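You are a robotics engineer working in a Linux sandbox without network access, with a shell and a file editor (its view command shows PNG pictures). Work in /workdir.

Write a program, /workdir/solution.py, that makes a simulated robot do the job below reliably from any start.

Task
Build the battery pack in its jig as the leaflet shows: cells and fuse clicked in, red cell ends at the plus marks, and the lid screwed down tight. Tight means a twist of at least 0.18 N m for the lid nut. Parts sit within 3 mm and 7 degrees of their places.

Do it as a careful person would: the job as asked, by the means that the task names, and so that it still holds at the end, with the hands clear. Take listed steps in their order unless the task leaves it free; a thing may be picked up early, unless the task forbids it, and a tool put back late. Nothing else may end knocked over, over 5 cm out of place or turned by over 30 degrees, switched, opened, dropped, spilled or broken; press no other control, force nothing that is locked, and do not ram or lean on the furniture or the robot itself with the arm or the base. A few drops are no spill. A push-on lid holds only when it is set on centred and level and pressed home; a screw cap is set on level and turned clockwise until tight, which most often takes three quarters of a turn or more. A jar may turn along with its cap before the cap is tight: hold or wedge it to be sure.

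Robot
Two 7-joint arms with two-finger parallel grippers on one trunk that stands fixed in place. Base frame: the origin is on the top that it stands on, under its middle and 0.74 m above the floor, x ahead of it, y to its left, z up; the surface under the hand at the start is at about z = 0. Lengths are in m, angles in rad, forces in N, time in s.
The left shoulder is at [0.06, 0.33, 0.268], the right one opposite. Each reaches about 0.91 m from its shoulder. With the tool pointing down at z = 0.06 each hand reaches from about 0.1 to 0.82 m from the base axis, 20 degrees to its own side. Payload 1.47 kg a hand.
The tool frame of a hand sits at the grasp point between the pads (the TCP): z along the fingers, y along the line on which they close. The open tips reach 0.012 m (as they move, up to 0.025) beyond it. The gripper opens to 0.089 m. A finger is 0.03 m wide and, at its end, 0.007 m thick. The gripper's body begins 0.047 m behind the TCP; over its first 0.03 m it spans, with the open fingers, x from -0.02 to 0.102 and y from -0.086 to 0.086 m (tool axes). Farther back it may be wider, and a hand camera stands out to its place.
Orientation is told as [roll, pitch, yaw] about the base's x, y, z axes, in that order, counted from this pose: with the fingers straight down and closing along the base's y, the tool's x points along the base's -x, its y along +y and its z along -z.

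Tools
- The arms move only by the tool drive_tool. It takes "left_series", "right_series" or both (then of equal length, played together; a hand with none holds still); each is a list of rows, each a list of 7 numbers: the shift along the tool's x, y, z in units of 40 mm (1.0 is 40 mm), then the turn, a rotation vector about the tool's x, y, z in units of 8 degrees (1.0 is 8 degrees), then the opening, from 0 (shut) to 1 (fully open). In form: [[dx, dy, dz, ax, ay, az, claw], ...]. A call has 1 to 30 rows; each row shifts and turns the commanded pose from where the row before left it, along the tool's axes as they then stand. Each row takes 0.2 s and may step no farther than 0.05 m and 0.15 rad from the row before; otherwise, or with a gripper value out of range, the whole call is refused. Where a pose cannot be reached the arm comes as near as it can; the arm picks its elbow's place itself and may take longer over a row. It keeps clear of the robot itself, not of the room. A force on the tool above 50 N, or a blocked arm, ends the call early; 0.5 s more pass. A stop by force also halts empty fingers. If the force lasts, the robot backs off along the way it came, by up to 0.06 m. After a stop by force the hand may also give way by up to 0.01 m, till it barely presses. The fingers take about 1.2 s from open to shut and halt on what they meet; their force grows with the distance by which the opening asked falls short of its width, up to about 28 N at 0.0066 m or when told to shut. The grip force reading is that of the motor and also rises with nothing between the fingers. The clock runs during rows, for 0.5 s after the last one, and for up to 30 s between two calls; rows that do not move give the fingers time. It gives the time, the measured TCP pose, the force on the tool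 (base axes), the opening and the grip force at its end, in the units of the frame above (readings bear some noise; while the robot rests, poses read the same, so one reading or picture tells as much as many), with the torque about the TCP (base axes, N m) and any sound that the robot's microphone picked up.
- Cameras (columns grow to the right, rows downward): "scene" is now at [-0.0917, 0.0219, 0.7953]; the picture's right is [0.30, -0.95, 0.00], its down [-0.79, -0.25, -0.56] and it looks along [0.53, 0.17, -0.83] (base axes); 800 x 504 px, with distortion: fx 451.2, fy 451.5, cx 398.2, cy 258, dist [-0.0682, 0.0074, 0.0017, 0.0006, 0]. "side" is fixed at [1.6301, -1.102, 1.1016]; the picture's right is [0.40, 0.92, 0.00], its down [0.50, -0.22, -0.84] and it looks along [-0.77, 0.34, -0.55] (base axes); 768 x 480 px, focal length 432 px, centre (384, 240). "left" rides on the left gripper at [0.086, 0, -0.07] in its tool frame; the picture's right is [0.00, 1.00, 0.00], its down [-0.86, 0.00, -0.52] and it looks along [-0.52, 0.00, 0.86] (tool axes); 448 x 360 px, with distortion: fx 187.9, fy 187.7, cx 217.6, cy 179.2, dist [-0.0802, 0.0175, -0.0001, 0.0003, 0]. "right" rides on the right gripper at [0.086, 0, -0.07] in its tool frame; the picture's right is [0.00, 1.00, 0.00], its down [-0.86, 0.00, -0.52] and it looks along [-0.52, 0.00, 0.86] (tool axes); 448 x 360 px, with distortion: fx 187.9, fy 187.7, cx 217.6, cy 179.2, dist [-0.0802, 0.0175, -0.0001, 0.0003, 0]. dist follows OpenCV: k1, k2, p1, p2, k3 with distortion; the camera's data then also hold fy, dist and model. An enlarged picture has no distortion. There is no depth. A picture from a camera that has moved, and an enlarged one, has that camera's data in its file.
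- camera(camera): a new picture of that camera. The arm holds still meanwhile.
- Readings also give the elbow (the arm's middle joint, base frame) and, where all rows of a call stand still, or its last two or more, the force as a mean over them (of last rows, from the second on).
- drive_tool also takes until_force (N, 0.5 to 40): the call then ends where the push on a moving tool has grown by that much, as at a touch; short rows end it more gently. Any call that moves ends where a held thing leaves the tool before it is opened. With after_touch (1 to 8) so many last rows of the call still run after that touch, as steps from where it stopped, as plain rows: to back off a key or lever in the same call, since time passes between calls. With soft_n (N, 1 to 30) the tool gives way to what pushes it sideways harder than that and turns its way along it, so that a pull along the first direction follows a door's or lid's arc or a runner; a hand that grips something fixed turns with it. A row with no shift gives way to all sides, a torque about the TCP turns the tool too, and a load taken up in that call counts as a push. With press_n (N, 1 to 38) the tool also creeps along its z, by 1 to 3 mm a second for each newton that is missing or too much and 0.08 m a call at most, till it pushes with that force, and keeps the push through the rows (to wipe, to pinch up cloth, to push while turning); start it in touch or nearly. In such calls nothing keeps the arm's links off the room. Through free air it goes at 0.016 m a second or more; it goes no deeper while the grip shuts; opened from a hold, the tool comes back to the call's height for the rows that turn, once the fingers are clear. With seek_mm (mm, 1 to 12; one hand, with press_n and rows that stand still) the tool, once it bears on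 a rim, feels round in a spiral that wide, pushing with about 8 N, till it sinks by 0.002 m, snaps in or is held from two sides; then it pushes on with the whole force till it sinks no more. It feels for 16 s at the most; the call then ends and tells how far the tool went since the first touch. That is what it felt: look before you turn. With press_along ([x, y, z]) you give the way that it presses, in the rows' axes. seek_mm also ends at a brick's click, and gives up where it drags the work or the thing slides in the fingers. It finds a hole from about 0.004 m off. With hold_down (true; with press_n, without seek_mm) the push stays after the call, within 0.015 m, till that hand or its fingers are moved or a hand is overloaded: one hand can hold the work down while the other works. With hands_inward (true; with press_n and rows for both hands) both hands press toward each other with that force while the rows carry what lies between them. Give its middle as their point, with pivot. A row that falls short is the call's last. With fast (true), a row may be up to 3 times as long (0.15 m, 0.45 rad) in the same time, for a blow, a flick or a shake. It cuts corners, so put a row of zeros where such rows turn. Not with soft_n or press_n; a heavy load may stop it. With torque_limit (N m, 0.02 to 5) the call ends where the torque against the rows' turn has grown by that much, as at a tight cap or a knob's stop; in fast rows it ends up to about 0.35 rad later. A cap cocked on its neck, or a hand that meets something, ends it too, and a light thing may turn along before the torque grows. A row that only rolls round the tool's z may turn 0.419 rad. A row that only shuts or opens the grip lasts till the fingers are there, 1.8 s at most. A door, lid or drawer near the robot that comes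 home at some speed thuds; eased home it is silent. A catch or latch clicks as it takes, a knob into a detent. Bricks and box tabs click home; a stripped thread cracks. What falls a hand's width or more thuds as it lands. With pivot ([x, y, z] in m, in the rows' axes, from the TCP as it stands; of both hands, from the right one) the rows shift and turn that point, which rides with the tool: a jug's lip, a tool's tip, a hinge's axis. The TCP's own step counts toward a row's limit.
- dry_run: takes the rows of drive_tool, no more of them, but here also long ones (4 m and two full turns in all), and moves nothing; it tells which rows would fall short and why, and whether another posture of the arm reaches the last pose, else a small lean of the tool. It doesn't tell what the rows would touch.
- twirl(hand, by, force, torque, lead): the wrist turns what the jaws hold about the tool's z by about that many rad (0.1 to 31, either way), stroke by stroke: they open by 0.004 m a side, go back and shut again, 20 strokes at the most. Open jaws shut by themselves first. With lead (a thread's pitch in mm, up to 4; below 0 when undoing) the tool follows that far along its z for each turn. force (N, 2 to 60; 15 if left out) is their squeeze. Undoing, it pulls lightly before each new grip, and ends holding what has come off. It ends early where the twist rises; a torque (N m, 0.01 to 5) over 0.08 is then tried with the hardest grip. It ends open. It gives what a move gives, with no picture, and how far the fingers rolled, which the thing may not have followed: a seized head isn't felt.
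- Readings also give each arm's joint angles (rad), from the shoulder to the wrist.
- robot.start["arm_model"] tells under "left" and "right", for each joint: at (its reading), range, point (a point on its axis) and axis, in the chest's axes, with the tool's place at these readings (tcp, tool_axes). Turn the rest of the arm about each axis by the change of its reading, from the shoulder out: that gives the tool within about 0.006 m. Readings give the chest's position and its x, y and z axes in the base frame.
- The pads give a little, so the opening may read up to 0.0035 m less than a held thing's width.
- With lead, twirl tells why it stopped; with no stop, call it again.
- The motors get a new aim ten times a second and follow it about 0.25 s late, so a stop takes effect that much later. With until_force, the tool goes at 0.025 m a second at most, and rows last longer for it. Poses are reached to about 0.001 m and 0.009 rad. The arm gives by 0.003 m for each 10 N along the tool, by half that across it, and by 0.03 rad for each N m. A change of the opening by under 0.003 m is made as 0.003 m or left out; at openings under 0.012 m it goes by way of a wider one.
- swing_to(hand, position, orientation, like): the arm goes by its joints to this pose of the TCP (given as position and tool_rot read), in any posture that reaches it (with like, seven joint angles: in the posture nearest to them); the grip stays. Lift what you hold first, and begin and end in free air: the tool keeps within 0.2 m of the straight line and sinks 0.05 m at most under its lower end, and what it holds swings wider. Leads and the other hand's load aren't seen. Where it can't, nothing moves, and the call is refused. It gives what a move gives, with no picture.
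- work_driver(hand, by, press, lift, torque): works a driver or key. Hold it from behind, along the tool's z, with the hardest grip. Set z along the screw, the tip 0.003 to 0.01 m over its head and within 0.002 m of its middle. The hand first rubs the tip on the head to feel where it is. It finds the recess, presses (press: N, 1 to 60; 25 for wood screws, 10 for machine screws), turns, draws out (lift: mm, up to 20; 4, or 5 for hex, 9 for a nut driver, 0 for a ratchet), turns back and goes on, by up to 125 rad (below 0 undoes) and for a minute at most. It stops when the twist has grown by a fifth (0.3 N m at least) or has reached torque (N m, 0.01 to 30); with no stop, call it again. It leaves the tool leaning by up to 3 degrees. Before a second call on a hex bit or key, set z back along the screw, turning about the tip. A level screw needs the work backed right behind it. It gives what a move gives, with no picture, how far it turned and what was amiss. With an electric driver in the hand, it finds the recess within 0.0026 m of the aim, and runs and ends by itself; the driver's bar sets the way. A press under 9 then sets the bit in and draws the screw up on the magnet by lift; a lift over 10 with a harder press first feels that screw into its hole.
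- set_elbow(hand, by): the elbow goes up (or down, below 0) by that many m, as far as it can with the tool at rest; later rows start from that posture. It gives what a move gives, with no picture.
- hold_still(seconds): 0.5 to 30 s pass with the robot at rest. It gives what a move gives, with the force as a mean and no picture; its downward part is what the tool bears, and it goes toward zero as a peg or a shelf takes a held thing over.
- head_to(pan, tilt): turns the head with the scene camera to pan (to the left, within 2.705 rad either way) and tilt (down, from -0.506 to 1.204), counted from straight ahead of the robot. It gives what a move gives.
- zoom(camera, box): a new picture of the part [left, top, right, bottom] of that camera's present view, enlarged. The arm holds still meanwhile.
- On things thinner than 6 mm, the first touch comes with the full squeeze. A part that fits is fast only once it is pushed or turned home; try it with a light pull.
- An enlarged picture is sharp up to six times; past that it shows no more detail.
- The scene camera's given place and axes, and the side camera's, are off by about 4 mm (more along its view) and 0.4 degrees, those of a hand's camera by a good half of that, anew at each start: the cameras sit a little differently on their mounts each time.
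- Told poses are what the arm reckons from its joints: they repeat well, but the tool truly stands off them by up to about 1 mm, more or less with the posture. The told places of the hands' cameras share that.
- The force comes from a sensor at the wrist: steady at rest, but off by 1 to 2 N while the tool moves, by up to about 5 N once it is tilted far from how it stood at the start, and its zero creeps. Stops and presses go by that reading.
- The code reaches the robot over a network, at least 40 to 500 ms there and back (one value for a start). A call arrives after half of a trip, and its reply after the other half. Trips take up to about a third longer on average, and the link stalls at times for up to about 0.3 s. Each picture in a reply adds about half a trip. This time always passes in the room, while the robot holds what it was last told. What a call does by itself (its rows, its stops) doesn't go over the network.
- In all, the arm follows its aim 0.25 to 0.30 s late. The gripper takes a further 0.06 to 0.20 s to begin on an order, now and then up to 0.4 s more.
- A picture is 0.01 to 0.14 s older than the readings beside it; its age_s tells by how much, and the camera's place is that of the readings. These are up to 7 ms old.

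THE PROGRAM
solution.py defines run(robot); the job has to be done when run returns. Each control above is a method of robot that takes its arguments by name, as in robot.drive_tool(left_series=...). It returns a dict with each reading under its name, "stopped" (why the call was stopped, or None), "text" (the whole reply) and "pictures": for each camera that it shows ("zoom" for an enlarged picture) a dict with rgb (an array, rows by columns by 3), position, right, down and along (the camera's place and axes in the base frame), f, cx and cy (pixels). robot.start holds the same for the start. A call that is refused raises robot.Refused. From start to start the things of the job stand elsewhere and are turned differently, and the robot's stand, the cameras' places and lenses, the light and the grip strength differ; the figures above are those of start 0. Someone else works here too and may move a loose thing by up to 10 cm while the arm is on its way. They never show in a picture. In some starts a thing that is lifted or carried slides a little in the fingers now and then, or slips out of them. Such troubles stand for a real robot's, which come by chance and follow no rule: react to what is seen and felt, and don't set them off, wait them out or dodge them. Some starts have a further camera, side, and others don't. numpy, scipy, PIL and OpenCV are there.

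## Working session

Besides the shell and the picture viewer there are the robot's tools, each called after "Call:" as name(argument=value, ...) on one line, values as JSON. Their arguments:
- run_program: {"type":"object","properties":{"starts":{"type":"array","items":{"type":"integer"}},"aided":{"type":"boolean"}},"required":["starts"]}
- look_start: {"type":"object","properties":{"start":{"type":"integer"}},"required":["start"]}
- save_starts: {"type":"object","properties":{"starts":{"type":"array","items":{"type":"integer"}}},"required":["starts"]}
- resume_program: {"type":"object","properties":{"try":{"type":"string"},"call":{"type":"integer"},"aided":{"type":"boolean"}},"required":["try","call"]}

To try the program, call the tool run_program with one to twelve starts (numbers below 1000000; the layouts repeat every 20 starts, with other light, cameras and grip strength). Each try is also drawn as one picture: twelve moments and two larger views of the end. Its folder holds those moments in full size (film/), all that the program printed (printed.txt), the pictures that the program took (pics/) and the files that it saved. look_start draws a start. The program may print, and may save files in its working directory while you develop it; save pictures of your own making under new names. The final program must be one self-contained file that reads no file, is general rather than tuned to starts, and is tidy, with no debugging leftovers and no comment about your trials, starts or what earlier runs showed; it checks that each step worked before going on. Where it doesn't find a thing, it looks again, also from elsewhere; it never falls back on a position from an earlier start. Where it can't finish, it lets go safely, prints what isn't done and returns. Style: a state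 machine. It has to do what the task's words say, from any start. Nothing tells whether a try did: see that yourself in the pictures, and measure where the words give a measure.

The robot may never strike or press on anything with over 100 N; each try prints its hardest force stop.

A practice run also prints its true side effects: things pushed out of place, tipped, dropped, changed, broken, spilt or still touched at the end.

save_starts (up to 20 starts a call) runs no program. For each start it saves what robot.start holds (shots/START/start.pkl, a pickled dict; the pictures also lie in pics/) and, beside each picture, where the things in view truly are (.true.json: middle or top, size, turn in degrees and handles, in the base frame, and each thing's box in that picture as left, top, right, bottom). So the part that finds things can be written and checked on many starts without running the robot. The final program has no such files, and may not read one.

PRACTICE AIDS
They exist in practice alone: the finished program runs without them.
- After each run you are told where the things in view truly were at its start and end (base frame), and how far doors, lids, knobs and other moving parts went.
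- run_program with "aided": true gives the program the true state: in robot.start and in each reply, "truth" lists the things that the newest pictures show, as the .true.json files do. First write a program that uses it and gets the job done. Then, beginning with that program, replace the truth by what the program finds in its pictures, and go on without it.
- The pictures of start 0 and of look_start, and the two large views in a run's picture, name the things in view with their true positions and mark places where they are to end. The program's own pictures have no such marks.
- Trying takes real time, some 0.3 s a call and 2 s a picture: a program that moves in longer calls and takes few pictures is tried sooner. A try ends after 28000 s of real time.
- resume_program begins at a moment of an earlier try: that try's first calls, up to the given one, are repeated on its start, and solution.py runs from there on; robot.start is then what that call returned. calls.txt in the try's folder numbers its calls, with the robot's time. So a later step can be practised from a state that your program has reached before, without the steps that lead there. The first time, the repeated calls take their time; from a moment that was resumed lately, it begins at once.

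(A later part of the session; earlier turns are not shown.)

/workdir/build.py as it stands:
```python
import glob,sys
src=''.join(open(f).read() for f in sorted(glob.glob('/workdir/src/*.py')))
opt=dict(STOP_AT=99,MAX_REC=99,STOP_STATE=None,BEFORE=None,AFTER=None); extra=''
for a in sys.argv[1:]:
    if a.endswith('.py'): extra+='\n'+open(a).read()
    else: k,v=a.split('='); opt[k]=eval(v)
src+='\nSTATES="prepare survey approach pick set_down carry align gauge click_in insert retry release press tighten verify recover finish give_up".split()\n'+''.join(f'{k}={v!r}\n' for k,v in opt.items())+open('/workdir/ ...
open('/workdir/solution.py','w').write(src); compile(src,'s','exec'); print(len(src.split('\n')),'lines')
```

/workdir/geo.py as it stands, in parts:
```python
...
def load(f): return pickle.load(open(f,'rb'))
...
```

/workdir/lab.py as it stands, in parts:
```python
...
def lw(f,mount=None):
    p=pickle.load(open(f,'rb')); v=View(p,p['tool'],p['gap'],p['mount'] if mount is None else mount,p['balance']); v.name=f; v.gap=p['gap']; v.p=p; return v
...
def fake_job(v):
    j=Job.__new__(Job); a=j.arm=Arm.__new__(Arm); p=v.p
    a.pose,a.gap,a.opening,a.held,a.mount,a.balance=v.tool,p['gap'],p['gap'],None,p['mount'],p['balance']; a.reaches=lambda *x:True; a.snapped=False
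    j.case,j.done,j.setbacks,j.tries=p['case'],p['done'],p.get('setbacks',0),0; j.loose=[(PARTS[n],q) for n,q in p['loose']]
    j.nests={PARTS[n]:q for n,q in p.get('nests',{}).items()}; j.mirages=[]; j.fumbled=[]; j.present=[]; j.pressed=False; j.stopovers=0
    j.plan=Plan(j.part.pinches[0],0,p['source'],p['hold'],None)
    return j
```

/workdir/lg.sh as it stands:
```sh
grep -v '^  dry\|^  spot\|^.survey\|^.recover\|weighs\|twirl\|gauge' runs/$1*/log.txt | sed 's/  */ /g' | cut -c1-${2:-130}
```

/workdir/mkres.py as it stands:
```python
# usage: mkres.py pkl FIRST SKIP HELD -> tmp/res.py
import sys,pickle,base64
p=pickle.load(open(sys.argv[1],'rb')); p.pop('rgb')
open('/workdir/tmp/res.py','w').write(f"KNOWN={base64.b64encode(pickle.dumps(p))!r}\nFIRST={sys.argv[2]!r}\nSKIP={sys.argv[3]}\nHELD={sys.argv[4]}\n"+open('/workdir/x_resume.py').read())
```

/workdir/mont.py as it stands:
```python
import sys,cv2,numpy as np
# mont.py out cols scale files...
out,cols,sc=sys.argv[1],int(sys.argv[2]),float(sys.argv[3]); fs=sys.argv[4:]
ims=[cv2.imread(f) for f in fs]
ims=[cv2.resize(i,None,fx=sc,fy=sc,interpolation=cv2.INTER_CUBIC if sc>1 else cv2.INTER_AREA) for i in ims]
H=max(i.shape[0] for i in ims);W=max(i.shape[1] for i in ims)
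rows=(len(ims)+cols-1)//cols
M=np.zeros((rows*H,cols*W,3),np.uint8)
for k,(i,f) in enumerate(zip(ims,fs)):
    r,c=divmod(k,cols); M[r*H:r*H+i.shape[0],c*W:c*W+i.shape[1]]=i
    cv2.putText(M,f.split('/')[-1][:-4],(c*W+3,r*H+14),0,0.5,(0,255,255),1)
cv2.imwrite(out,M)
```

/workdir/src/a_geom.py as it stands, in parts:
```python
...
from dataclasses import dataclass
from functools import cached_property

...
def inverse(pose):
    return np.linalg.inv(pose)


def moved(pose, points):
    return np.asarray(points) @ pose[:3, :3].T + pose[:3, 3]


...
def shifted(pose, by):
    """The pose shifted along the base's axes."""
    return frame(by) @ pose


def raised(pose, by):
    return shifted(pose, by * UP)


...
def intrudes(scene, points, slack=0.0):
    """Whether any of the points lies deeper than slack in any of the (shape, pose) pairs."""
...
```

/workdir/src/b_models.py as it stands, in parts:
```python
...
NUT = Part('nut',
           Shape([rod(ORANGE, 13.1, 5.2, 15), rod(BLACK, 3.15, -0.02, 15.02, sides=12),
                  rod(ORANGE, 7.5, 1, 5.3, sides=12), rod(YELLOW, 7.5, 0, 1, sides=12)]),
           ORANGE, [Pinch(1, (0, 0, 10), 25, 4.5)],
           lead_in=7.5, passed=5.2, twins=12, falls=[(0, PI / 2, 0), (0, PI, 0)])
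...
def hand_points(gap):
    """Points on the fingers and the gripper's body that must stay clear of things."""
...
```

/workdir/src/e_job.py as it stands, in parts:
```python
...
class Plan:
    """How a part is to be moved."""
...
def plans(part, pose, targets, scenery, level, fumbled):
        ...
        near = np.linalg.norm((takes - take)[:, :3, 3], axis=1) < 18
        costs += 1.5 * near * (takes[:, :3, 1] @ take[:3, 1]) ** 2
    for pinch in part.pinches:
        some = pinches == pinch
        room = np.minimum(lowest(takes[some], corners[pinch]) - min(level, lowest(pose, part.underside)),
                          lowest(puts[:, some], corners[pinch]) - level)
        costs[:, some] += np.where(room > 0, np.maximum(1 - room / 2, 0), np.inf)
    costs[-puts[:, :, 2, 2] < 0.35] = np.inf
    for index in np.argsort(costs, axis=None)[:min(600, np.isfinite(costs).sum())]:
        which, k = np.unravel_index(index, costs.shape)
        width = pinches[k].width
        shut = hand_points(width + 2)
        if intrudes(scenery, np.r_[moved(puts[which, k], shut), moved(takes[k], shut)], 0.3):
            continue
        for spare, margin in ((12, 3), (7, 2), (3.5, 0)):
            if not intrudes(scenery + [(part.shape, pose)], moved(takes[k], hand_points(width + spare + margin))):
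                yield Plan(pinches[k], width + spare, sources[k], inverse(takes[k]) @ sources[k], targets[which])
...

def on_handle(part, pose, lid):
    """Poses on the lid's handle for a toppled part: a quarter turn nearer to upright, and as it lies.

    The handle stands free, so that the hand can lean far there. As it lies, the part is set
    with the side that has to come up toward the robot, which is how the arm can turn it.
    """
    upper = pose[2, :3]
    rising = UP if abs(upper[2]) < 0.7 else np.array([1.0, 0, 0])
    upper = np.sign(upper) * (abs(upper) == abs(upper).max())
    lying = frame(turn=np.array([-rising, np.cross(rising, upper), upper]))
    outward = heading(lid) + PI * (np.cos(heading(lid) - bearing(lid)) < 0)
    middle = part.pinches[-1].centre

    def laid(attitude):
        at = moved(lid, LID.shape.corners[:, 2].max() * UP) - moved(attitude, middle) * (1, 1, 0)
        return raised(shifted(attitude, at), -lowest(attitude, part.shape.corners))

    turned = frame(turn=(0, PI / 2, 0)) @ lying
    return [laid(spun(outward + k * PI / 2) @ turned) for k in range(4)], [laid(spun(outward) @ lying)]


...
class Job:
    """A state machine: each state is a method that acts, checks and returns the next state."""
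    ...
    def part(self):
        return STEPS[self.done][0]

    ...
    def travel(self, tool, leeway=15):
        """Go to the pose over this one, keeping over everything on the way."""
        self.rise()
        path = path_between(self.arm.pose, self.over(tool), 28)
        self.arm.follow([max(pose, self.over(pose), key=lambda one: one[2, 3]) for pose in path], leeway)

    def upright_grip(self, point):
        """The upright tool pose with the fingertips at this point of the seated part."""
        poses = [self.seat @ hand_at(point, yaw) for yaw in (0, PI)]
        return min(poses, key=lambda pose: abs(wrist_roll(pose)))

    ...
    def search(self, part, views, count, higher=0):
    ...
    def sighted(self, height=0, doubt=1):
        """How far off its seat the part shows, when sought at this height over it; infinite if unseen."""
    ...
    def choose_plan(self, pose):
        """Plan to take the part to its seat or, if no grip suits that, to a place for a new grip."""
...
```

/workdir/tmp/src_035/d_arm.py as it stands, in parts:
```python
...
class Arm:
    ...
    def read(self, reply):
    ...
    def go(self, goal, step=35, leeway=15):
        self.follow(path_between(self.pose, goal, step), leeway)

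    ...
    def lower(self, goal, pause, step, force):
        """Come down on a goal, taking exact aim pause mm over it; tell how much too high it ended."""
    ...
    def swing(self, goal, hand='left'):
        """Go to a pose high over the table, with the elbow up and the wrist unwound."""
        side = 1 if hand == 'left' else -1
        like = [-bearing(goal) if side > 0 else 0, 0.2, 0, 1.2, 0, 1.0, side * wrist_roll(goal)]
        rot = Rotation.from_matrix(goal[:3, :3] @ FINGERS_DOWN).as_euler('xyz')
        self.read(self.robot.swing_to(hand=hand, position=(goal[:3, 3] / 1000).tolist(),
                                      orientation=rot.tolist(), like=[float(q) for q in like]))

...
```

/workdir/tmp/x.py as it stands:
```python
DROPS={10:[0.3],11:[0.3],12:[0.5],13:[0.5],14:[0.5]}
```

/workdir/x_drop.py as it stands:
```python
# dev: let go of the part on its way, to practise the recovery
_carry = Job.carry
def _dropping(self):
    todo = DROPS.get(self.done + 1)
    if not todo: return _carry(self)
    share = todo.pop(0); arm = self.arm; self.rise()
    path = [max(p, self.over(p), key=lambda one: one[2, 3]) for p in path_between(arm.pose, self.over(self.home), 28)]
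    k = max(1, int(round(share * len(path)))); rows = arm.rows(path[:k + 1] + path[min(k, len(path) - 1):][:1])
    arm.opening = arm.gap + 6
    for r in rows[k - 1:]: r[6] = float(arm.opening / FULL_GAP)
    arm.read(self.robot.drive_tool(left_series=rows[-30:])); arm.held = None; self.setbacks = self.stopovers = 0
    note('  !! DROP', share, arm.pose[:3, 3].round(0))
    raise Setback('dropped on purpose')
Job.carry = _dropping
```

Call:
resume_program(try="035_start20", call=836)

```text
start 20: the program ran to its end; ended at 1468 s after 75 calls; force stops 0; side effects: none; picture: runs/036_start20/film.png
truly, at the start (base frame, m): protection board middle [0.232, 0.105, 0.023], turned -180.0 degrees; output module middle [0.213, 0.185, 0.019], turned -180.0 degrees; battery case lid middle [0.487, 0.3, 0.031], turned -180.0 degrees; pack cell middle [0.747, 0.335, 0.017], turned -90.0 degrees; pack cell middle [0.747, 0.298, 0.017], turned 90.0 degrees; pack cell middle [0.747, 0.261, 0.017], turned 90.0 degrees; pack cell middle [0.747, 0.224, 0.017], turned -90.0 degrees; pack cell middle [0.747, 0.187, 0.017], turned 90.0 degrees; pack cell middle [0.747, 0.15, 0.017], turned -90.0 degrees; pack cell middle [0.747, 0.113, 0.017], turned -90.0 degrees; pack cell middle [0.747, 0.076, 0.017], turned 90.0 degrees; pack fuse middle [0.167, 0.105, 0.02], turned -180.0 degrees; lid nut middle [0.242, 0.33, 0.016], turned -180.0 degrees; lid nut middle [0.18, 0.33, 0.016], turned -180.0 degrees; lid nut middle [0.242, 0.265, 0.016], turned -180.0 degrees; lid nut middle [0.18, 0.265, 0.016], turned -180.0 degrees
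truly, at the end (base frame, m): protection board middle [0.348, 0.15, 0.024], turned 180.0 degrees; output module middle [0.302, 0.15, 0.023], turned 180.0 degrees; battery case lid middle [0.476, 0.151, 0.05], turned 180.0 degrees; pack cell middle [0.383, 0.151, 0.024], turned 180.0 degrees; pack cell middle [0.416, 0.151, 0.024], turned -180.0 degrees; pack cell middle [0.449, 0.151, 0.023], turned 180.0 degrees; pack cell middle [0.515, 0.15, 0.023], turned 180.0 degrees; pack cell middle [0.581, 0.15, 0.023], turned 180.0 degrees; pack cell middle [0.614, 0.15, 0.023], turned -180.0 degrees; pack cell middle [0.548, 0.15, 0.023], turned 180.0 degrees; pack cell middle [0.482, 0.151, 0.023], turned 180.0 degrees; pack fuse middle [0.319, 0.172, 0.024], turned -180.0 degrees; lid nut middle [0.652, 0.116, 0.045], turned 148.0 degrees; lid nut middle [0.3, 0.117, 0.045], turned 171.0 degrees; lid nut middle [0.3, 0.185, 0.045], turned 141.0 degrees; lid nut middle [0.652, 0.184, 0.045], turned -146.0 degrees
nut 1 [ 0.9 -0.4 -1.1] 0.1deg:0.00 1.0deg:0.12 2.4deg:0.09 3.6deg:0.03 4.7deg:0.12 6.1deg:0.05 7.3deg:0.02
nut 2 [ 0.4 -0.9 -1.4] 0.1deg:0.00 1.3deg:0.13 2.3deg:0.07 3.5deg:0.10 4.8deg:0.03 6.2deg:0.02 7.1deg:0.15
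nut 3 [ 0.6 -1.2 -1. ] -0.1deg:0.00 0.5deg:0.17 1.7deg:0.13 2.9deg:0.14 4.3deg:0.07 5.4deg:0.14 6.5deg:0.08
nut 4 [ 0.7 -0.2 -0.9] -0.0deg:0.00 0.5deg:0.34
clock 1468.4 calls 75 pictures 4
```

```bash
cd /workdir && cat > x_torque.py <<'E'
def _probe(self):
    arm=self.arm
    for k in (12,13,14,15):
        self.done=k; self.present=[(NUT.shape,self.seat)]
        grip=self.upright_grip((0,0,5.5)); arm.opening=38; self.travel(grip)
        off=self.sighted(0,2); grip=shifted(grip,off*(1,1,0)); arm.lower(grip,14,3,5)
        r=self.robot.twirl(hand='left',by=2.0,force=20,torque=0.22,lead=1.0); arm.read(r)
        print('nut',k-11,r['text'].split('rolled')[-1].replace('\n',' ')[:130])
        arm.go(raised(arm.pose,25),6); arm.go(raised(arm.pose,75)); arm.swing(raised(grip,100))
Job.probe=_probe
E
python3 build.py tmp/res.py x_torque.py
```

```text
1507 lines
```

Call:
resume_program(try="035_start20", call=836)

```text
start 20: the program ran to its end; ended at 1492 s after 55 calls; force stops 0; side effects: none; picture: runs/037_start20/film.png
truly, at the start (base frame, m): protection board middle [0.232, 0.105, 0.023], turned -180.0 degrees; output module middle [0.213, 0.185, 0.019], turned -180.0 degrees; battery case lid middle [0.487, 0.3, 0.031], turned -180.0 degrees; pack cell middle [0.747, 0.335, 0.017], turned -90.0 degrees; pack cell middle [0.747, 0.298, 0.017], turned 90.0 degrees; pack cell middle [0.747, 0.261, 0.017], turned 90.0 degrees; pack cell middle [0.747, 0.224, 0.017], turned -90.0 degrees; pack cell middle [0.747, 0.187, 0.017], turned 90.0 degrees; pack cell middle [0.747, 0.15, 0.017], turned -90.0 degrees; pack cell middle [0.747, 0.113, 0.017], turned -90.0 degrees; pack cell middle [0.747, 0.076, 0.017], turned 90.0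 degrees; pack fuse middle [0.167, 0.105, 0.02], turned -180.0 degrees; lid nut middle [0.242, 0.33, 0.016], turned -180.0 degrees; lid nut middle [0.18, 0.33, 0.016], turned -180.0 degrees; lid nut middle [0.242, 0.265, 0.016], turned -180.0 degrees; lid nut middle [0.18, 0.265, 0.016], turned -180.0 degrees
truly, at the end (base frame, m): protection board middle [0.348, 0.15, 0.024], turned 180.0 degrees; output module middle [0.302, 0.15, 0.023], turned 180.0 degrees; battery case lid middle [0.476, 0.151, 0.05], turned 180.0 degrees; pack cell middle [0.383, 0.151, 0.024], turned 180.0 degrees; pack cell middle [0.416, 0.151, 0.024], turned 180.0 degrees; pack cell middle [0.449, 0.151, 0.023], turned 180.0 degrees; pack cell middle [0.515, 0.15, 0.023], turned 180.0 degrees; pack cell middle [0.581, 0.15, 0.023], turned 180.0 degrees; pack cell middle [0.614, 0.15, 0.023], turned -180.0 degrees; pack cell middle [0.548, 0.15, 0.023], turned 180.0 degrees; pack cell middle [0.482, 0.15, 0.023], turned 180.0 degrees; pack fuse middle [0.319, 0.172, 0.024], turned -180.0 degrees; lid nut middle [0.652, 0.116, 0.045], turned 145.0 degrees; lid nut middle [0.3, 0.117, 0.045], turned 171.0 degrees; lid nut middle [0.3, 0.185, 0.045], turned 141.0 degrees; lid nut middle [0.652, 0.184, 0.045], turned -145.0 degrees
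nut 1 : 0.017 strokes: 2 stopped: the twist at the wrist rose to the torque asked for
nut 2 : 0.175 strokes: 2 stopped: the twist at the wrist rose to the torque asked for
nut 3 : 0.017 strokes: 2 stopped: the twist at the wrist rose to the torque asked for
nut 4 : 0.0 strokes: 2 stopped: the twist at the wrist rose to the torque asked for
clock 1491.6 calls 55 pictures 4
```

```bash
cd /workdir && head -4 runs/035_start20/calls.txt | cut -c1-80; python3 mkres.py runs/035_start20/out/006_s1_approach.pkl survey 0 0; echo 'DROPS={1:[0.8],2:[0.6],3:[0.7],4:[0.55],5:[0.45],6:[0.5],7:[0.35],8:[0.3]}' > tmp/x.py; python3 build.py MAX_REC=24 STOP_AT=8 tmp/res.py tmp/x.py x_drop.py
```

```text
1 3.2 s swing_to
2 5.9 s swing_to
3 6.7 s drive_tool
4 6.8 s camera
1513 lines
```

Call:
resume_program(try="035_start20", call=2)

```text
start 20: the program ran to its end; ended at 1750 s after 857 calls; force stops 0; side effects: none; picture: runs/038_start20/film.png
truly, at the start (base frame, m): protection board middle [0.232, 0.105, 0.023], turned -180.0 degrees; output module middle [0.213, 0.185, 0.019], turned -180.0 degrees; battery case lid middle [0.487, 0.3, 0.031], turned -180.0 degrees; pack cell middle [0.747, 0.335, 0.017], turned -90.0 degrees; pack cell middle [0.747, 0.298, 0.017], turned 90.0 degrees; pack cell middle [0.747, 0.261, 0.017], turned 90.0 degrees; pack cell middle [0.747, 0.224, 0.017], turned -90.0 degrees; pack cell middle [0.747, 0.187, 0.017], turned 90.0 degrees; pack cell middle [0.747, 0.15, 0.017], turned -90.0 degrees; pack cell middle [0.747, 0.113, 0.017], turned -90.0 degrees; pack cell middle [0.747, 0.076, 0.017], turned 90.0 degrees; pack fuse middle [0.167, 0.105, 0.02], turned -180.0 degrees; lid nut middle [0.242, 0.33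, 0.016], turned -180.0 degrees; lid nut middle [0.18, 0.33, 0.016], turned -180.0 degrees; lid nut middle [0.242, 0.265, 0.016], turned -180.0 degrees; lid nut middle [0.18, 0.265, 0.016], turned -180.0 degrees
truly, at the end (base frame, m): protection board middle [0.232, 0.105, 0.023], turned -180.0 degrees; output module middle [0.214, 0.185, 0.019], turned -180.0 degrees; battery case lid middle [0.487, 0.3, 0.031], turned -180.0 degrees; pack cell middle [0.747, 0.335, 0.017], turned -90.0 degrees; pack cell middle [0.747, 0.299, 0.017], turned 90.0 degrees; pack cell middle [0.517, 0.151, 0.023], turned -180.0 degrees; pack cell middle [0.55, 0.151, 0.023], turned -180.0 degrees; pack cell middle [0.684, 0.127, 0.017], turned -10.0 degrees; pack cell middle [0.616, 0.151, 0.023], turned 180.0 degrees; pack cell middle [0.583, 0.151, 0.023], turned -180.0 degrees; pack cell middle [0.631, 0.122, 0.035], turned 111.0 degrees; pack fuse middle [0.167, 0.105, 0.02], turned -180.0 degrees; lid nut middle [0.242, 0.33, 0.016], turned -180.0 degrees; lid nut middle [0.18, 0.33, 0.016], turned -180.0 degrees; lid nut middle [0.242, 0.265, 0.016], turned -180.0 degrees; lid nut middle [0.18, 0.265, 0.016], turned -180.0 degrees
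step 1: dropped on purpose
step 2: dropped on purpose
step 3: dropped on purpose
step 3: there is no room to take the cell
step 3: there is no room to take the cell
step 3: there is no room to take the cell
step 4: there is no room to take the cell
step 4: there is no room to take the cell
step 4: there is no room to take the cell
step 4: there is no room to take the cell
step 4: dropped on purpose
step 4: there is no room to take the cell
step 4: there is no room to take the cell
step 4: there is no room to take the cell
step 4: there is no room to take the cell
step 4: there is no room to take the cell
step 4: there is no room to take the cell
step 4: there is no room to take the cell
step 5: there is no room to take the cell
step 5: there is no room to take the cell
step 5: there is no room to take the cell
step 5: there is no room to take the cell
step 5: there is no room to take the cell
step 5: there is no room to take the cell
step 5: there is no room to take the cell
dev stop
clock 1750.0 calls 857 pictures 218
```

```bash
cd /workdir; sh lg.sh 038 130 | grep -v 'bore\|held\| case\|stands\|picked\|pull' | sed -n '1,60p'; o=runs/038_start20/out; ls $o | grep 'approach.jpg' | tr '\n' ' '
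```

```text
 rivals [-0. -0. 14.] 0.28 0.00; [ -0. -0. -77.] 0.25 -0.31; [ 0. 0. 92.] 0.30 -0.39;
[approach step 1 t=18 call 15]
 plan to [615. 150. 24.] pinch 0 open 25 hold [ 0. -0. -4.8] z [ 0.17 0. -0.99] [ 0. -0.17 -0.99]
 plan to [615. 150. 24.] pinch 0 open 25 hold [ 0. 0. -4.8] z [ 0.17 0. -0.99] [ 0. -0.17 -0.99]
 !! DROP 0.8 [634. 153. 84.]
 rivals [-0. -0. 17.] 0.33 0.00; [-0. 0. 99.] 0.26 -0.23;
[approach step 1 t=89 call 54]
 plan to [615. 149. 24.] pinch 0 open 25 hold [12. 0. -6.8] z [-0. 0. -1.] [-0. 0.4 -0.92]
 plan to [615. 149. 24.] pinch 0 open 21.5 hold [ 8. -0. -6.8] z [-0. 0. -1.] [-0. 0.41 -0.91]
step 1 cell done
[approach step 2 t=176 call 110]
 plan to [582. 153. 23.] pinch 0 open 25 hold [ 0. -0. -6.8] z [-0. 0. -1.] [-0. 0. -1.]
 plan to [582. 153. 23.] pinch 0 open 25 hold [ 0. 0. -6.8] z [-0. -0. -1.] [-0. 0. -1.]
 !! DROP 0.6 [641. 165. 81.]
 rivals [-0. -0. 12.] 0.28 0.00; [-0. 0. 92.] 0.35 -0.11; [ 0. 0. -79.] 0.25 -0.21;
[approach step 2 t=216 call 144]
 plan to [582. 150. 24.] pinch 0 open 30 hold [ 0. 0. -4.8] z [ 0.17 -0. -0.99] [ 0. -0.17 -0.99]
 plan to [582. 150. 24.] pinch 0 open 30 hold [ 0. 0. -4.8] z [ 0.17 0. -0.99] [ 0. -0.17 -0.99]
step 2 cell done
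[approach step 3 t=311 call 207]
 plan to [549. 152. 23.] pinch 0 open 25 hold [ 0. 0. -6.8] z [-0. -0. -1.] [-0. -0. -1.]
 plan to [549. 152. 23.] pinch 0 open 30 hold [ 0. 0. -6.8] z [-0. -0. -1.] [-0. -0. -1.]
 !! DROP 0.7 [591. 168. 83.]
 rivals [-0. 0. 1.] 0.41 0.00;
[approach step 3 t=359 call 247]
 plan to [746. 149. 18.] pinch 1 open 21.5 hold [17.7 -0. 0.7] z [-0.1 0.14 -0.99] [ 0.19 0. -0.98]
 plan to [746. 149. 18.] pinch 1 open 21.5 hold [21.6 0. 1.2] z [-0.1 0.14 -0.99] [ 0.22 0. -0.98]
[approach step 3 t=427 call 274]
 !! approach Setback('there is no room to take the cell') call 279 [680. 130. 82.]
 rivals [0. 0. 1.] 0.64 0.00;
[approach step 3 t=452 call 296]
 !! approach Setback('there is no room to take the cell') call 300 [678. 129. 70.]
 rivals [-0. -0. 2.] 0.51 0.00; [-0. -0. 89.] 0.36 -0.60;
[approach step 3 t=507 call 317]
 !! approach Setback('there is no room to take the cell') call 321 [680. 128. 71.]
 rivals [ 0. -0. -1.] 0.47 0.00;
[approach step 3 t=563 call 338]
 plan to [549. 150. 24.] pinch 0 open 30 hold [ 0. 0. -4.8] z [ 0.17 0. -0.99] [ 0. -0.17 -0.99]
 plan to [549. 150. 24.] pinch 0 open 30 hold [-0. 0. -4.8] z [ 0.17 0. -0.99] [ 0. -0.17 -0.99]
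step 3 cell done
[approach step 4 t=655 call 395]
 !! approach Setback('there is no room to take the cell') call 400 [678. 130. 81.]
 rivals [ 5. -6. 0.] 0.48 0.00;
[approach step 4 t=682 call 417]
 !! approach Setback('there is no room to take the cell') call 421 [681. 128. 70.]
 rivals [ 0. -0. 1.] 0.54 0.00;
[approach step 4 t=738 call 438]
 !! approach Setback('there is no room to take the cell') call 442 [679. 129. 70.]
 rivals [-0. -0. 0.] 0.49 0.00;
[approach step 4 t=793 call 459]
 !! approach Setback('there is no room to take the cell') call 463 [680. 128. 70.]
 rivals [ 0. -0. 2.] 0.50 0.00;
[approach step 4 t=850 call 480]
 plan to [516. 150. 24.] pinch 0 open 30 hold [ 0. 0. -4.8] z [ 0.17 -0. -0.99] [-0. 0.17 -0.99]
 plan to [516. 150. 24.] pinch 0 open 30 hold [-0. 0. -4.8] z [ 0.17 0. -0.99] [-0. 0.17 -0.99]
 !! DROP 0.55 [598. 122. 84.]
 rivals [-0. 0. 19.] 0.30 0.00; [ -0. 0. 106.] 0.27 -0.18; [ -0. -0. -70.] 0.29 -0.28;
[approach step 4 t=918 call 515]
 !! approach Setback('there is no room to take the cell') call 519 [627. 124. 82.]
 rivals [-0. -0. 1.] 0.57 0.00;
006_s1_approach.jpg 007_s1_approach.jpg 014_s1_approach.jpg 015_s1_approach.jpg 018_s2_approach.jpg 019_s2_approach.jpg 026_s2_approach.jpg 027_s2_approach.jpg 030_s3_approach.jpg 031_s3_approach.jpg 038_s3_approach.jpg 039_s3_approach.jpg 040_s3_approach.jpg 041_s3_approach.jpg 048_s3_approach.jpg 049_s3_approach.jpg 056_s3_approach.jpg 057_s3_approach.jpg 064_s3_approach.jpg 065_s3_approach.jpg 068_s4_approach.jpg 069_s4_approach.jpg 076_s4_approach.jpg 077_s4_approach.jpg 084_s4_approach.jpg 085_s4_approach.jpg 092_s4_approach.jpg 093_s4_approach.jpg 100_s4_approach.jpg 101_s4_approach.jpg 108_s4_approach.jpg 109_s4_approach.jpg 116_s4_approach.jpg 117_s4_approach.jpg 124_s4_approach.jpg 125_s4_approach.jpg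 132_s4_approach.jpg 133_s4_approach.jpg 140_s4_approach.jpg 141_s4_approach.jpg 148_s4_approach.jpg 149_s4_approach.jpg 156_s4_approach.jpg 157_s4_approach.jpg 164_s4_approach.jpg 165_s4_approach.jpg 168_s5_approach.jpg 169_s5_approach.jpg 176_s5_approach.jpg 177_s5_approach.jpg 184_s5_approach.jpg 185_s5_approach.jpg 192_s5_approach.jpg 193_s5_approach.jpg 200_s5_approach.jpg 201_s5_approach.jpg 208_s5_approach.jpg 209_s5_approach.jpg 216_s5_approach.jpg 217_s5_approach.jpg 
```

```bash
cd /workdir && o=runs/038_start20/out; python3 mont.py tmp/m.png 3 0.9 $(ls $o/*s3_approach.jpg | sed -n '3,4p') $(ls $o/*s3_survey.jpg | sed -n '1p') $(ls $o/*s5_approach.jpg | sed -n '1,2p') $(ls $o/*s5_survey.jpg | sed -n '1p')
```

```text
(no output)
```

View /workdir/tmp/m.png

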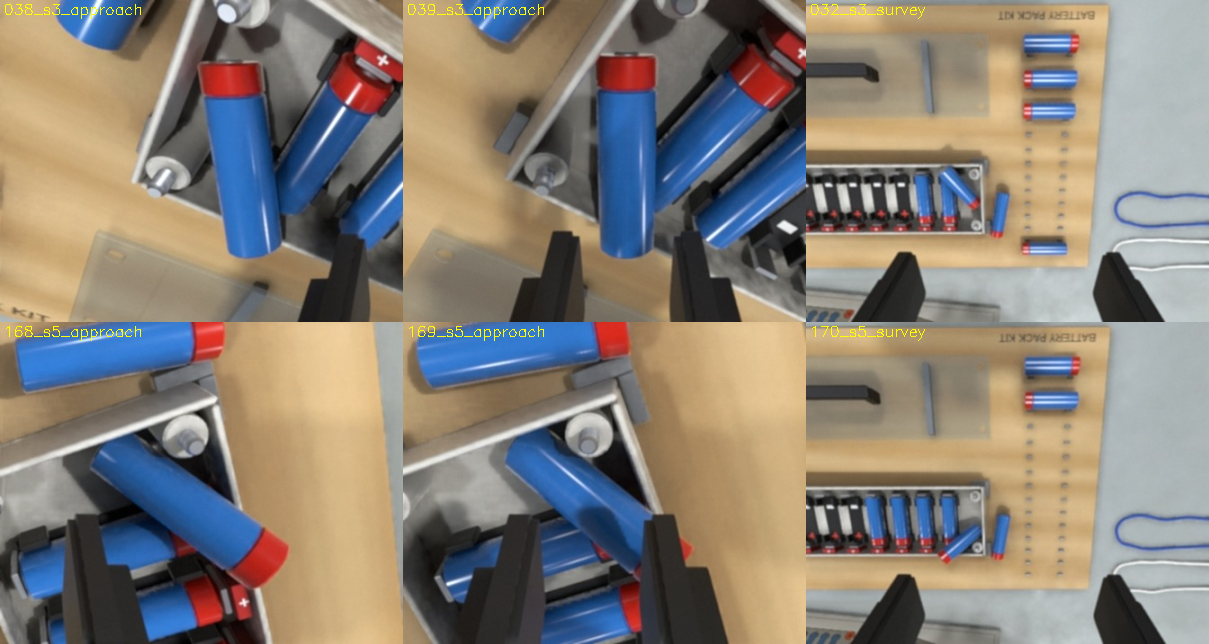

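```bash
cd /workdir && python3 - <<'E'
def rep(a,b):
    global s
    assert s.count(a)==1,(s.count(a),a); s=s.replace(a,b)
p='src/e_job.py'; s=open(p).read()
a=s.index("    for index in np.argsort(costs, axis=None)"); b=s.index("def on_handle")
s=s[:a]+'''
    @cache
    def opening(k):
        """How wide the fingers can come down for this grip; 0 if there is no room for them."""
        width, things = pinches[k].width, scenery + [(part.shape, pose)]
        if intrudes(scenery, moved(takes[k], hand_points(width + 2)), 0.3):
            return 0
        return next((width + spare for spare, margin in ((12, 3), (7, 2), (3.5, 0))
                     if not intrudes(things, moved(takes[k], hand_points(width + spare + margin)))), 0)

    for index in np.argsort(costs, axis=None)[:np.isfinite(costs).sum()]:
        which, k = np.unravel_index(index, costs.shape)
        if opening(k) and not intrudes(scenery, moved(puts[which, k], hand_points(pinches[k].width + 2)), 0.3):
            yield Plan(pinches[k], opening(k), sources[k], inverse(takes[k]) @ sources[k], targets[which])


'''+s[b:]
open(p,'w').write(s)
p='src/a_geom.py'; s=open(p).read()
rep("from functools import cached_property","from functools import cache, cached_property")
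open(p,'w').write(s)
E
cat t33.py; cat > t38.py <<'E'
exec(open('lab.py').read())
r=sys.argv[1]
for n in map(int,sys.argv[2:]):
    vs=[lw(glob.glob(f'runs/{r}/out/{k:03d}*.pkl')[0]) for k in (n,n+1)]
    j=fake_job(vs[1]); note=lambda *a:None
    f=j.search(j.part,vs,1); note=print
    if not f: print(n,'not found'); continue
    print(n,f[0][:3,3],'x axis',f[0][:3,0]); t=time.time()
    try: j.choose_plan(f[0])
    except Setback as e: print(e)
    print('  ',round(time.time()-t,1),'s')
E
python3 t38.py 038_start20 38 40 48 68 168 176 216
```

```text
from lab import *
r='runs/'+sys.argv[1]
for spec in sys.argv[2:]:
    a,b=map(int,spec.split('-')); vs=[lw(glob.glob(f'{r}/out/{k:03d}*.pkl')[0]) for k in range(a,b+1)]
    j=fake_job(vs[0]); j.setbacks=1; print('--',spec); t=time.time()
    j.loose=[(p,q) for p,q in j.loose if p is not j.part]
    f=j.search(j.part,vs,1); print('=>',[(q[:3,3],np.degrees(turn_of(q)).round()) for q in f],round(time.time()-t))
    if f:
        try: j.choose_plan(f[0])
        except Setback as e: print(e)
38 [634.35 168.12  32.07] x axis [ 0.53 -0.76 -0.38]
  plan to [746. 149.  18.] pinch 1 open 21.5 hold [21.6  0.   1.2] z [-0.1   0.14 -0.99] [ 0.22  0.   -0.98]
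   1.2 s
40 [683.04 127.58  17.49] x axis [-0.17 -0.99  0.  ]
  plan to [747. 112.  17.] pinch 3 open 77 hold [  0.   -0.  -11.8] z [-0. -0. -1.] [ 0.  0. -1.]
   0.7 s
48 [682.8  127.43  17.42] x axis [-0.17 -0.98  0.  ]
  plan to [747. 112.  17.] pinch 3 open 77 hold [ -0.    0.  -11.8] z [-0. -0. -1.] [ 0.  0. -1.]
   0.6 s
68 [683.26 127.86  17.77] x axis [-0.17 -0.99  0.  ]
  plan to [746. 149.  18.] pinch 3 open 77 hold [ -0.    0.  -11.8] z [-0. -0. -1.] [ 0.  0. -1.]
   0.7 s
168 [630.68 123.14  34.78] x axis [-0.71 -0.54  0.45]
  plan to [746. 149.  18.] pinch 2 open 30 hold [17.2  0.   2.6] z [-0.13 -0.1  -0.99] [ 0.3   0.   -0.95]
   1.1 s
176 [630.73 123.11  34.52] x axis [-0.7  -0.54  0.46]
  plan to [746. 224.  17.] pinch 2 open 21.5 hold [17.8  0.  -0.2] z [-0.26 -0.2  -0.95] [ 0.14  0.   -0.99]
   1.1 s
216 [682.34 127.6   16.42] x axis [-0.16 -0.99  0.  ]
  plan to [746. 149.  18.] pinch 3 open 77 hold [  0.    0.  -11.8] z [-0. -0. -1.] [ 0.  0. -1.]
   0.7 s
```

```bash
cd /workdir && grep -n 'approach step 5\|step 4 cell done' runs/038_start20/log.txt | head -2; ls runs/038_start20/out | grep '16[5-8].*pkl'; python3 mkres.py runs/038_start20/out/167_s4_verify.pkl approach 1 0; echo 'DROPS={7:[0.35],8:[0.3,0.5]}' > tmp/x.py; python3 build.py MAX_REC=10 STOP_AT=8 tmp/res.py tmp/x.py x_drop.py
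```

```text
550:step 4 cell done
551:[approach step 5 t=1405 call 724]
165_s4_approach.pkl
166_s4_align.pkl
167_s4_verify.pkl
168_s5_approach.pkl
1517 lines
```

Call:
resume_program(try="038_start20", call=726)

```text
start 20: the program ran to its end; ended at 2575 s after 718 calls; force stops 0; side effects: none; picture: runs/039_start20/film.png
truly, at the start (base frame, m): protection board middle [0.232, 0.105, 0.023], turned -180.0 degrees; output module middle [0.213, 0.185, 0.019], turned -180.0 degrees; battery case lid middle [0.487, 0.3, 0.031], turned -180.0 degrees; pack cell middle [0.747, 0.335, 0.017], turned -90.0 degrees; pack cell middle [0.747, 0.298, 0.017], turned 90.0 degrees; pack cell middle [0.747, 0.261, 0.017], turned 90.0 degrees; pack cell middle [0.747, 0.224, 0.017], turned -90.0 degrees; pack cell middle [0.747, 0.187, 0.017], turned 90.0 degrees; pack cell middle [0.747, 0.15, 0.017], turned -90.0 degrees; pack cell middle [0.747, 0.113, 0.017], turned -90.0 degrees; pack cell middle [0.747, 0.076, 0.017], turned 90.0 degrees; pack fuse middle [0.167, 0.105, 0.02], turned -180.0 degrees; lid nut middle [0.242, 0.33, 0.016], turned -180.0 degrees; lid nut middle [0.18, 0.33, 0.016], turned -180.0 degrees; lid nut middle [0.242, 0.265, 0.016], turned -180.0 degrees; lid nut middle [0.18, 0.265, 0.016], turned -180.0 degrees
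truly, at the end (base frame, m): protection board middle [0.232, 0.105, 0.023], turned -180.0 degrees; output module middle [0.214, 0.185, 0.019], turned -180.0 degrees; battery case lid middle [0.487, 0.3, 0.031], turned -180.0 degrees; pack cell middle [0.418, 0.151, 0.024], turned -180.0 degrees; pack cell middle [0.451, 0.151, 0.023], turned 180.0 degrees; pack cell middle [0.517, 0.151, 0.023], turned -180.0 degrees; pack cell middle [0.55, 0.151, 0.023], turned -180.0 degrees; pack cell middle [0.65, 0.163, 0.037], turned -59.0 degrees; pack cell middle [0.616, 0.151, 0.023], turned 180.0 degrees; pack cell middle [0.583, 0.151, 0.023], turned -180.0 degrees; pack cell middle [0.484, 0.151, 0.023], turned 180.0 degrees; pack fuse middle [0.167, 0.105, 0.02], turned -180.0 degrees; lid nut middle [0.242, 0.33, 0.016], turned -180.0 degrees; lid nut middle [0.18, 0.33, 0.016], turned -180.0 degrees; lid nut middle [0.242, 0.265, 0.016], turned -180.0 degrees; lid nut middle [0.18, 0.265, 0.016], turned -180.0 degrees
step 6: the fingers met something over the cell
step 6: the fingers met something over the cell
step 6: the fingers met something over the cell
step 6: no grip on the cell suits its seat
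step 6: the fingers met something over the cell
step 6: the part slipped out of the fingers
step 6: the part slipped out of the fingers
step 7: dropped on purpose
step 7: the cell is not where it was
step 8: no cell is in sight
step 8: the cell is not where it was
dev stop
clock 2575.0 calls 718 pictures 114
```

```bash
cd /workdir; sh lg.sh 039 130 | grep -v 'rivals\| case\|pull'
```

```text
[approach step 5 t=0 call 1]
 plan to [746. 335. 17.] pinch 2 open 30 hold [17.5 -0. 1.4] z [-0.13 -0.1 -0.99] [ 0.23 0. -0.97]
 plan to [746. 149. 18.] pinch 2 open 30 hold [17.2 0. 2.7] z [-0.13 -0.11 -0.99] [ 0.3 0. -0.95]
 picked [-0.2 -0. -0.4] gap 18.0 q [ 0.5 0.7 -0.3 1.5 0.4 1.1 0.8]
[approach step 5 t=1443 call 28]
 plan to [746. 335. 17.] pinch 3 open 77 hold [ 0. 0. -11.8] z [ 0. 0. -1.] [-0. -0. -1.]
 plan to [746. 335. 17.] pinch 3 open 77 hold [ 0. 0. -11.8] z [ 0. 0. -1.] [-0. -0. -1.]
 picked [0.2 0.2 0. ] gap 64.8 q [ 0.4 0.9 -0.2 1.3 0.2 0.9 0.1]
[approach step 5 t=1470 call 46]
 plan to [484. 152. 23.] pinch 0 open 30 hold [ 0. -0. -4.8] z [ 0.17 0. -0.99] [ 0. 0.17 -0.99]
 plan to [484. 152. 23.] pinch 0 open 30 hold [ 0. -0. -4.8] z [ 0.17 -0. -0.99] [ 0. 0.17 -0.99]
 picked [ 0.6 -0.3 0.5] gap 18.0 q [ 0.4 0.9 -0.2 1.2 0.1 0.8 0.2]
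 held [-0.3 0. 0.8 2.1 -0. ] share 0.78
 bore 12.1:0 10.6:0 9.4:0 8.3:0 6.9:2 6.3:4 6.0:6 5.0:6 2.9:5 1.8:6 -0.1:5 [ 0.4 -0. ] True
 stands [ 0. -0.2 -0.4] share 0.67
step 5 cell done
[approach step 6 t=1534 call 109]
 plan to [451. 151. 23.] pinch 0 open 30 hold [ 0. 0. -6.8] z [-0. -0. -1.] [-0. 0. -1.]
[approach step 6 t=1541 call 115]
 plan to [451. 151. 23.] pinch 0 open 30 hold [ 0. -0. -6.8] z [ 0.17 -0. -0.99] [ 0. 0.17 -0.99]
 plan to [451. 151. 23.] pinch 0 open 30 hold [ 0. 0. -6.8] z [-0. 0. -1.] [-0. -0. -1.]
 !! pick Setback('the fingers met something over the cell') call 132 [747. 299. 51.]
[approach step 6 t=1580 call 149]
 plan to [746. 149. 18.] pinch 3 open 77 hold [ 0. 0. -11.8] z [-0. 0. -1.] [ 0. 0. -1.]
 plan to [746. 149. 18.] pinch 3 open 77 hold [ 0. -0. -11.8] z [ 0. 0. -1.] [ 0. 0. -1.]
 picked [0.6 0.3 0.1] gap 65.3 q [-0.2 1.1 0.5 1.1 -0.5 1.1 -1.3]
[approach step 6 t=1650 call 174]
 plan to [451. 150. 24.] pinch 0 open 30 hold [ 0. -0. -4.8] z [ 0.17 0. -0.99] [-0. 0.17 -0.99]
 plan to [451. 150. 24.] pinch 0 open 30 hold [ 0. 0. -4.8] z [ 0.17 0. -0.99] [-0. 0.17 -0.99]
 !! pick Setback('the fingers met something over the cell') call 188 [744. 150. 53.]
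[approach step 6 t=1686 call 205]
 plan to [746. 224. 17.] pinch 3 open 77 hold [ 0. 0. -11.8] z [-0. 0. -1.] [ 0. 0. -1.]
 plan to [747. 112. 17.] pinch 3 open 77 hold [ 0. 0. -11.8] z [-0. -0. -1.] [ 0. 0. -1.]
 picked [-0.1 -0.4 0.3] gap 64.8 q [ 0.1 1.2 0.4 0.8 -0.4 1.2 -1.1]
[approach step 6 t=1754 call 230]
 plan to [450. 151. 24.] pinch 0 open 30 hold [-4. 0. -6.8] z [-0. 0. -1.] [-0. 0. -1.]
[approach step 6 t=1760 call 236]
 plan to [746. 149. 18.] pinch 3 open 77 hold [ -0. 0. -11.8] z [-0. -0. -1.] [ 0. 0. -1.]
 plan to [746. 149. 18.] pinch 3 open 77 hold [ 0. 0. -11.8] z [-0. -0. -1.] [ 0. 0. -1.]
 picked [ 0.4 0.2 -0.6] gap 64.8 q [ 0.1 1.2 0.4 0.7 -0.4 1.3 -1.2]
[approach step 6 t=1800 call 266]
 plan to [450. 151. 24.] pinch 0 open 25 hold [ 0. -0. -4.8] z [ 0.17 0. -0.99] [-0. 0.17 -0.99]
 plan to [450. 151. 24.] pinch 0 open 30 hold [-0. -0. -4.8] z [ 0.17 0. -0.99] [-0. 0.17 -0.99]
 !! pick Setback('the fingers met something over the cell') call 284 [742. 151. 54.]
[approach step 6 t=1841 call 301]
 plan to [747. 112. 17.] pinch 3 open 77 hold [ -0. 0. -11.8] z [-0. 0. -1.] [ 0. 0. -1.]
 plan to [747. 112. 17.] pinch 3 open 77 hold [ 0. 0. -11.8] z [ 0. 0. -1.] [ 0. 0. -1.]
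 picked [-0.1 -0. 0.3] gap 64.8 q [ 0.2 1.1 0.1 0.9 -0.1 1.2 -1.3]
[approach step 6 t=1914 call 330]
 plan to [746. 149. 18.] pinch 3 open 77 hold [ 0. -0. -11.8] z [-0. 0. -1.] [ 0. 0. -1.]
[approach step 6 t=1920 call 336]
 plan to [746. 149. 18.] pinch 3 open 77 hold [ 0. 0. -11.8] z [ 0. 0. -1.] [ 0. 0. -1.]
 plan to [746. 149. 18.] pinch 3 open 77 hold [ 0. 0. -11.8] z [-0. -0. -1.] [ 0. 0. -1.]
 picked [ 0. -0.4 0.5] gap 64.8 q [ 0.3 1.3 0.1 0.6 -0.1 1.3 -1.2]
 !! set_down Setback('no grip on the cell suits its seat') call 358 [747. 149. 59.]
[approach step 6 t=1975 call 375]
 plan to [747. 112. 17.] pinch 3 open 77 hold [ -0. 0. -11.8] z [ 0. -0. -1.] [ 0. 0. -1.]
 plan to [746. 335. 17.] pinch 3 open 77 hold [ 0. -0. -11.8] z [ 0.01 -0. -1. ] [-0. -0. -1.]
 picked [0.1 0. 0.2] gap 65.3 q [ 0.1 1.2 0.4 0.8 -0.4 1.2 -1.2]
[approach step 6 t=2041 call 398]
 plan to [450. 150. 23.] pinch 0 open 30 hold [ 0. 0. -6.8] z [-0. -0. -1.] [-0. 0. -1.]
[approach step 6 t=2046 call 403]
 plan to [450. 150. 23.] pinch 0 open 30 hold [ 0. 0. -6.8] z [-0. -0. -1.] [ 0. -0. -1.]
 plan to [450. 150. 23.] pinch 0 open 30 hold [ 0. 0. -6.8] z [-0. -0. -1.] [ 0. -0. -1.]
 !! pick Setback('the fingers met something over the cell') call 411 [746. 360. 68.]
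[approach step 6 t=2074 call 428]
 plan to [746. 149. 18.] pinch 3 open 77 hold [ 0. 0. -11.8] z [-0.02 -0. -1. ] [ 0. 0. -1.]
 plan to [746. 149. 18.] pinch 3 open 77 hold [ 0. -0. -11.8] z [ 0. 0. -1.] [ 0. 0. -1.]
 picked [ 0.3 -0.4 -1.4] gap 64.8 q [ 0.2 1.1 -0.4 1.1 0.4 1.1 -1.8]
 !! set_down Setback('the part slipped out of the fingers') call 445 [745. 360. 79.]
[approach step 6 t=2149 call 462]
 plan to [746. 149. 18.] pinch 3 open 77 hold [ 0. 0. -9.8] z [ 0. 0. -1.] [ 0. 0. -1.]
 plan to [747. 112. 17.] pinch 3 open 77 hold [ 0. 0. -7.7] z [ 0. -0.17 -0.99] [ 0. -0.17 -0.99]
 picked [-0.6 -0.4 -0.4] gap 64.8 q [ 0.1 1. -0.3 1. 0.5 1.1 -1.9]
 !! set_down Setback('the part slipped out of the fingers') call 490 [747. 130. 80.]
[approach step 6 t=2230 call 507]
 plan to [450. 150. 24.] pinch 0 open 30 hold [-0. 0. -6.8] z [ 0.17 0. -0.99] [-0. 0.17 -0.99]
 plan to [450. 150. 24.] pinch 0 open 30 hold [-0. 0. -6.8] z [ 0.17 0. -0.99] [-0. 0.17 -0.99]
 picked [ 0.1 -0.3 -0.6] gap 18.0 q [ 0.3 0.8 -0.4 1.4 0.4 0.8 -0.2]
 held [-0.1 0.1 -0.5 -8.3 -0.5] share 0.78
 bore 11.8:0 10.2:-0 8.9:0 7.9:0 6.9:3 6.2:5 5.3:6 3.8:4 2.8:6 0.5:4 [ 0.3 -0.1] True
 stands [ 0. -0.5 -0.4] share 0.74
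step 6 cell done
[approach step 7 t=2330 call 576]
 plan to [418. 151. 23.] pinch 0 open 30 hold [ 0. -0. -4.8] z [ 0.16 0.06 -0.99] [-0. 0.17 -0.99]
 plan to [418. 151. 23.] pinch 0 open 30 hold [ 0. -0. -6.8] z [ 0.16 0.06 -0.99] [-0. 0.17 -0.99]
 picked [-0.2 0.1 0.2] gap 18.0 q [ 0.5 1. -0.5 1.2 0.4 0.9 0.5]
 !! DROP 0.35 [609. 165. 81.]
[approach step 7 t=2372 call 615]
 plan to [747. 298. 16.] pinch 1 open 30 hold [-18. 0. -2.] z [ 0.3 0.37 -0.88] [-0.04 -0. -1. ]
 !! approach Setback('the cell is not where it was') call 621 [652. 166. 100.]
[approach step 7 t=2428 call 638]
 plan to [417. 150. 23.] pinch 0 open 30 hold [-0. 0. -6.8] z [-0. -0. -1.] [-0. 0. -1.]
 plan to [417. 150. 23.] pinch 0 open 30 hold [ 0. -0. -6.8] z [-0. 0. -1.] [ 0. -0. -1.]
 picked [-0.3 -0.4 0.9] gap 18.0 q [ 0.1 1. -0.1 1.1 0.1 1.1 -0.1]
 held [-0.6 -0. -1.2 15.5 -0.3] share 0.90
 bore 11.7:0 10.5:0 9.5:0 8.2:0 7.1:2 6.1:4 5.5:6 5.5:9 2.9:6 0.9:4 [ 0.1 -0.1] True
 stands [-0.1 -0.5 1.2] share 0.63
step 7 cell done
[approach step 8 t=2518 call 695]
 !! approach Setback('no cell is in sight') call 695 [418. 151. 71.]
[approach step 8 t=2539 call 712]
 plan to [385. 150. 24.] pinch 0 open 30 hold [-0. -0. -2.7] z [-0. -0. -1.] [ 0. -0.54 -0.84]
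 !! approach Setback('the cell is not where it was') call 718 [649. 163. 96.]
```

```bash
cd /workdir; o=runs/039_start20/out; ls $o | grep 'approach.jpg' | tr '\n' ' '; python3 - <<'E'
import pickle,numpy as np
p=pickle.load(open('/workdir/runs/038_start20/out/167_s4_verify.pkl','rb')); print([(n[:4],q[:3,3].round()) for n,q in p['loose']], p['setbacks'])
E
python3 mont.py tmp/m.png 4 0.65 $(ls $o/*s6_approach.jpg | sed -n '2p;4p;6p;7p;8p;10p;12p;14p') $(ls $o/*s7_approach.jpg | sed -n '3,4p') $(ls $o/*s8_approach.jpg | sed -n '1,2p')
```

```text
000_s5_approach.jpg 001_s5_approach.jpg 002_s5_approach.jpg 003_s5_approach.jpg 004_s5_approach.jpg 005_s5_approach.jpg 008_s6_approach.jpg 009_s6_approach.jpg 010_s6_approach.jpg 011_s6_approach.jpg 018_s6_approach.jpg 019_s6_approach.jpg 020_s6_approach.jpg 021_s6_approach.jpg 028_s6_approach.jpg 029_s6_approach.jpg 030_s6_approach.jpg 031_s6_approach.jpg 032_s6_approach.jpg 033_s6_approach.jpg 034_s6_approach.jpg 035_s6_approach.jpg 042_s6_approach.jpg 043_s6_approach.jpg 044_s6_approach.jpg 045_s6_approach.jpg 046_s6_approach.jpg 047_s6_approach.jpg 054_s6_approach.jpg 055_s6_approach.jpg 056_s6_approach.jpg 057_s6_approach.jpg 058_s6_approach.jpg 059_s6_approach.jpg 066_s6_approach.jpg 067_s6_approach.jpg 074_s6_approach.jpg 075_s6_approach.jpg 082_s6_approach.jpg 083_s6_approach.jpg 086_s7_approach.jpg 087_s7_approach.jpg 094_s7_approach.jpg 095_s7_approach.jpg 102_s7_approach.jpg 103_s7_approach.jpg 112_s8_approach.jpg 113_s8_approach.jpg [('cell', array([684., 127.,  17.])), ('cell', array([632., 123.,  35.])), ('nut', array([241., 264.,   8.])), ('nut', array([180., 264.,   8.])), ('outp', array([217., 185.,  10.])), ('fuse', array([166., 104.,  10.]))] 8
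```

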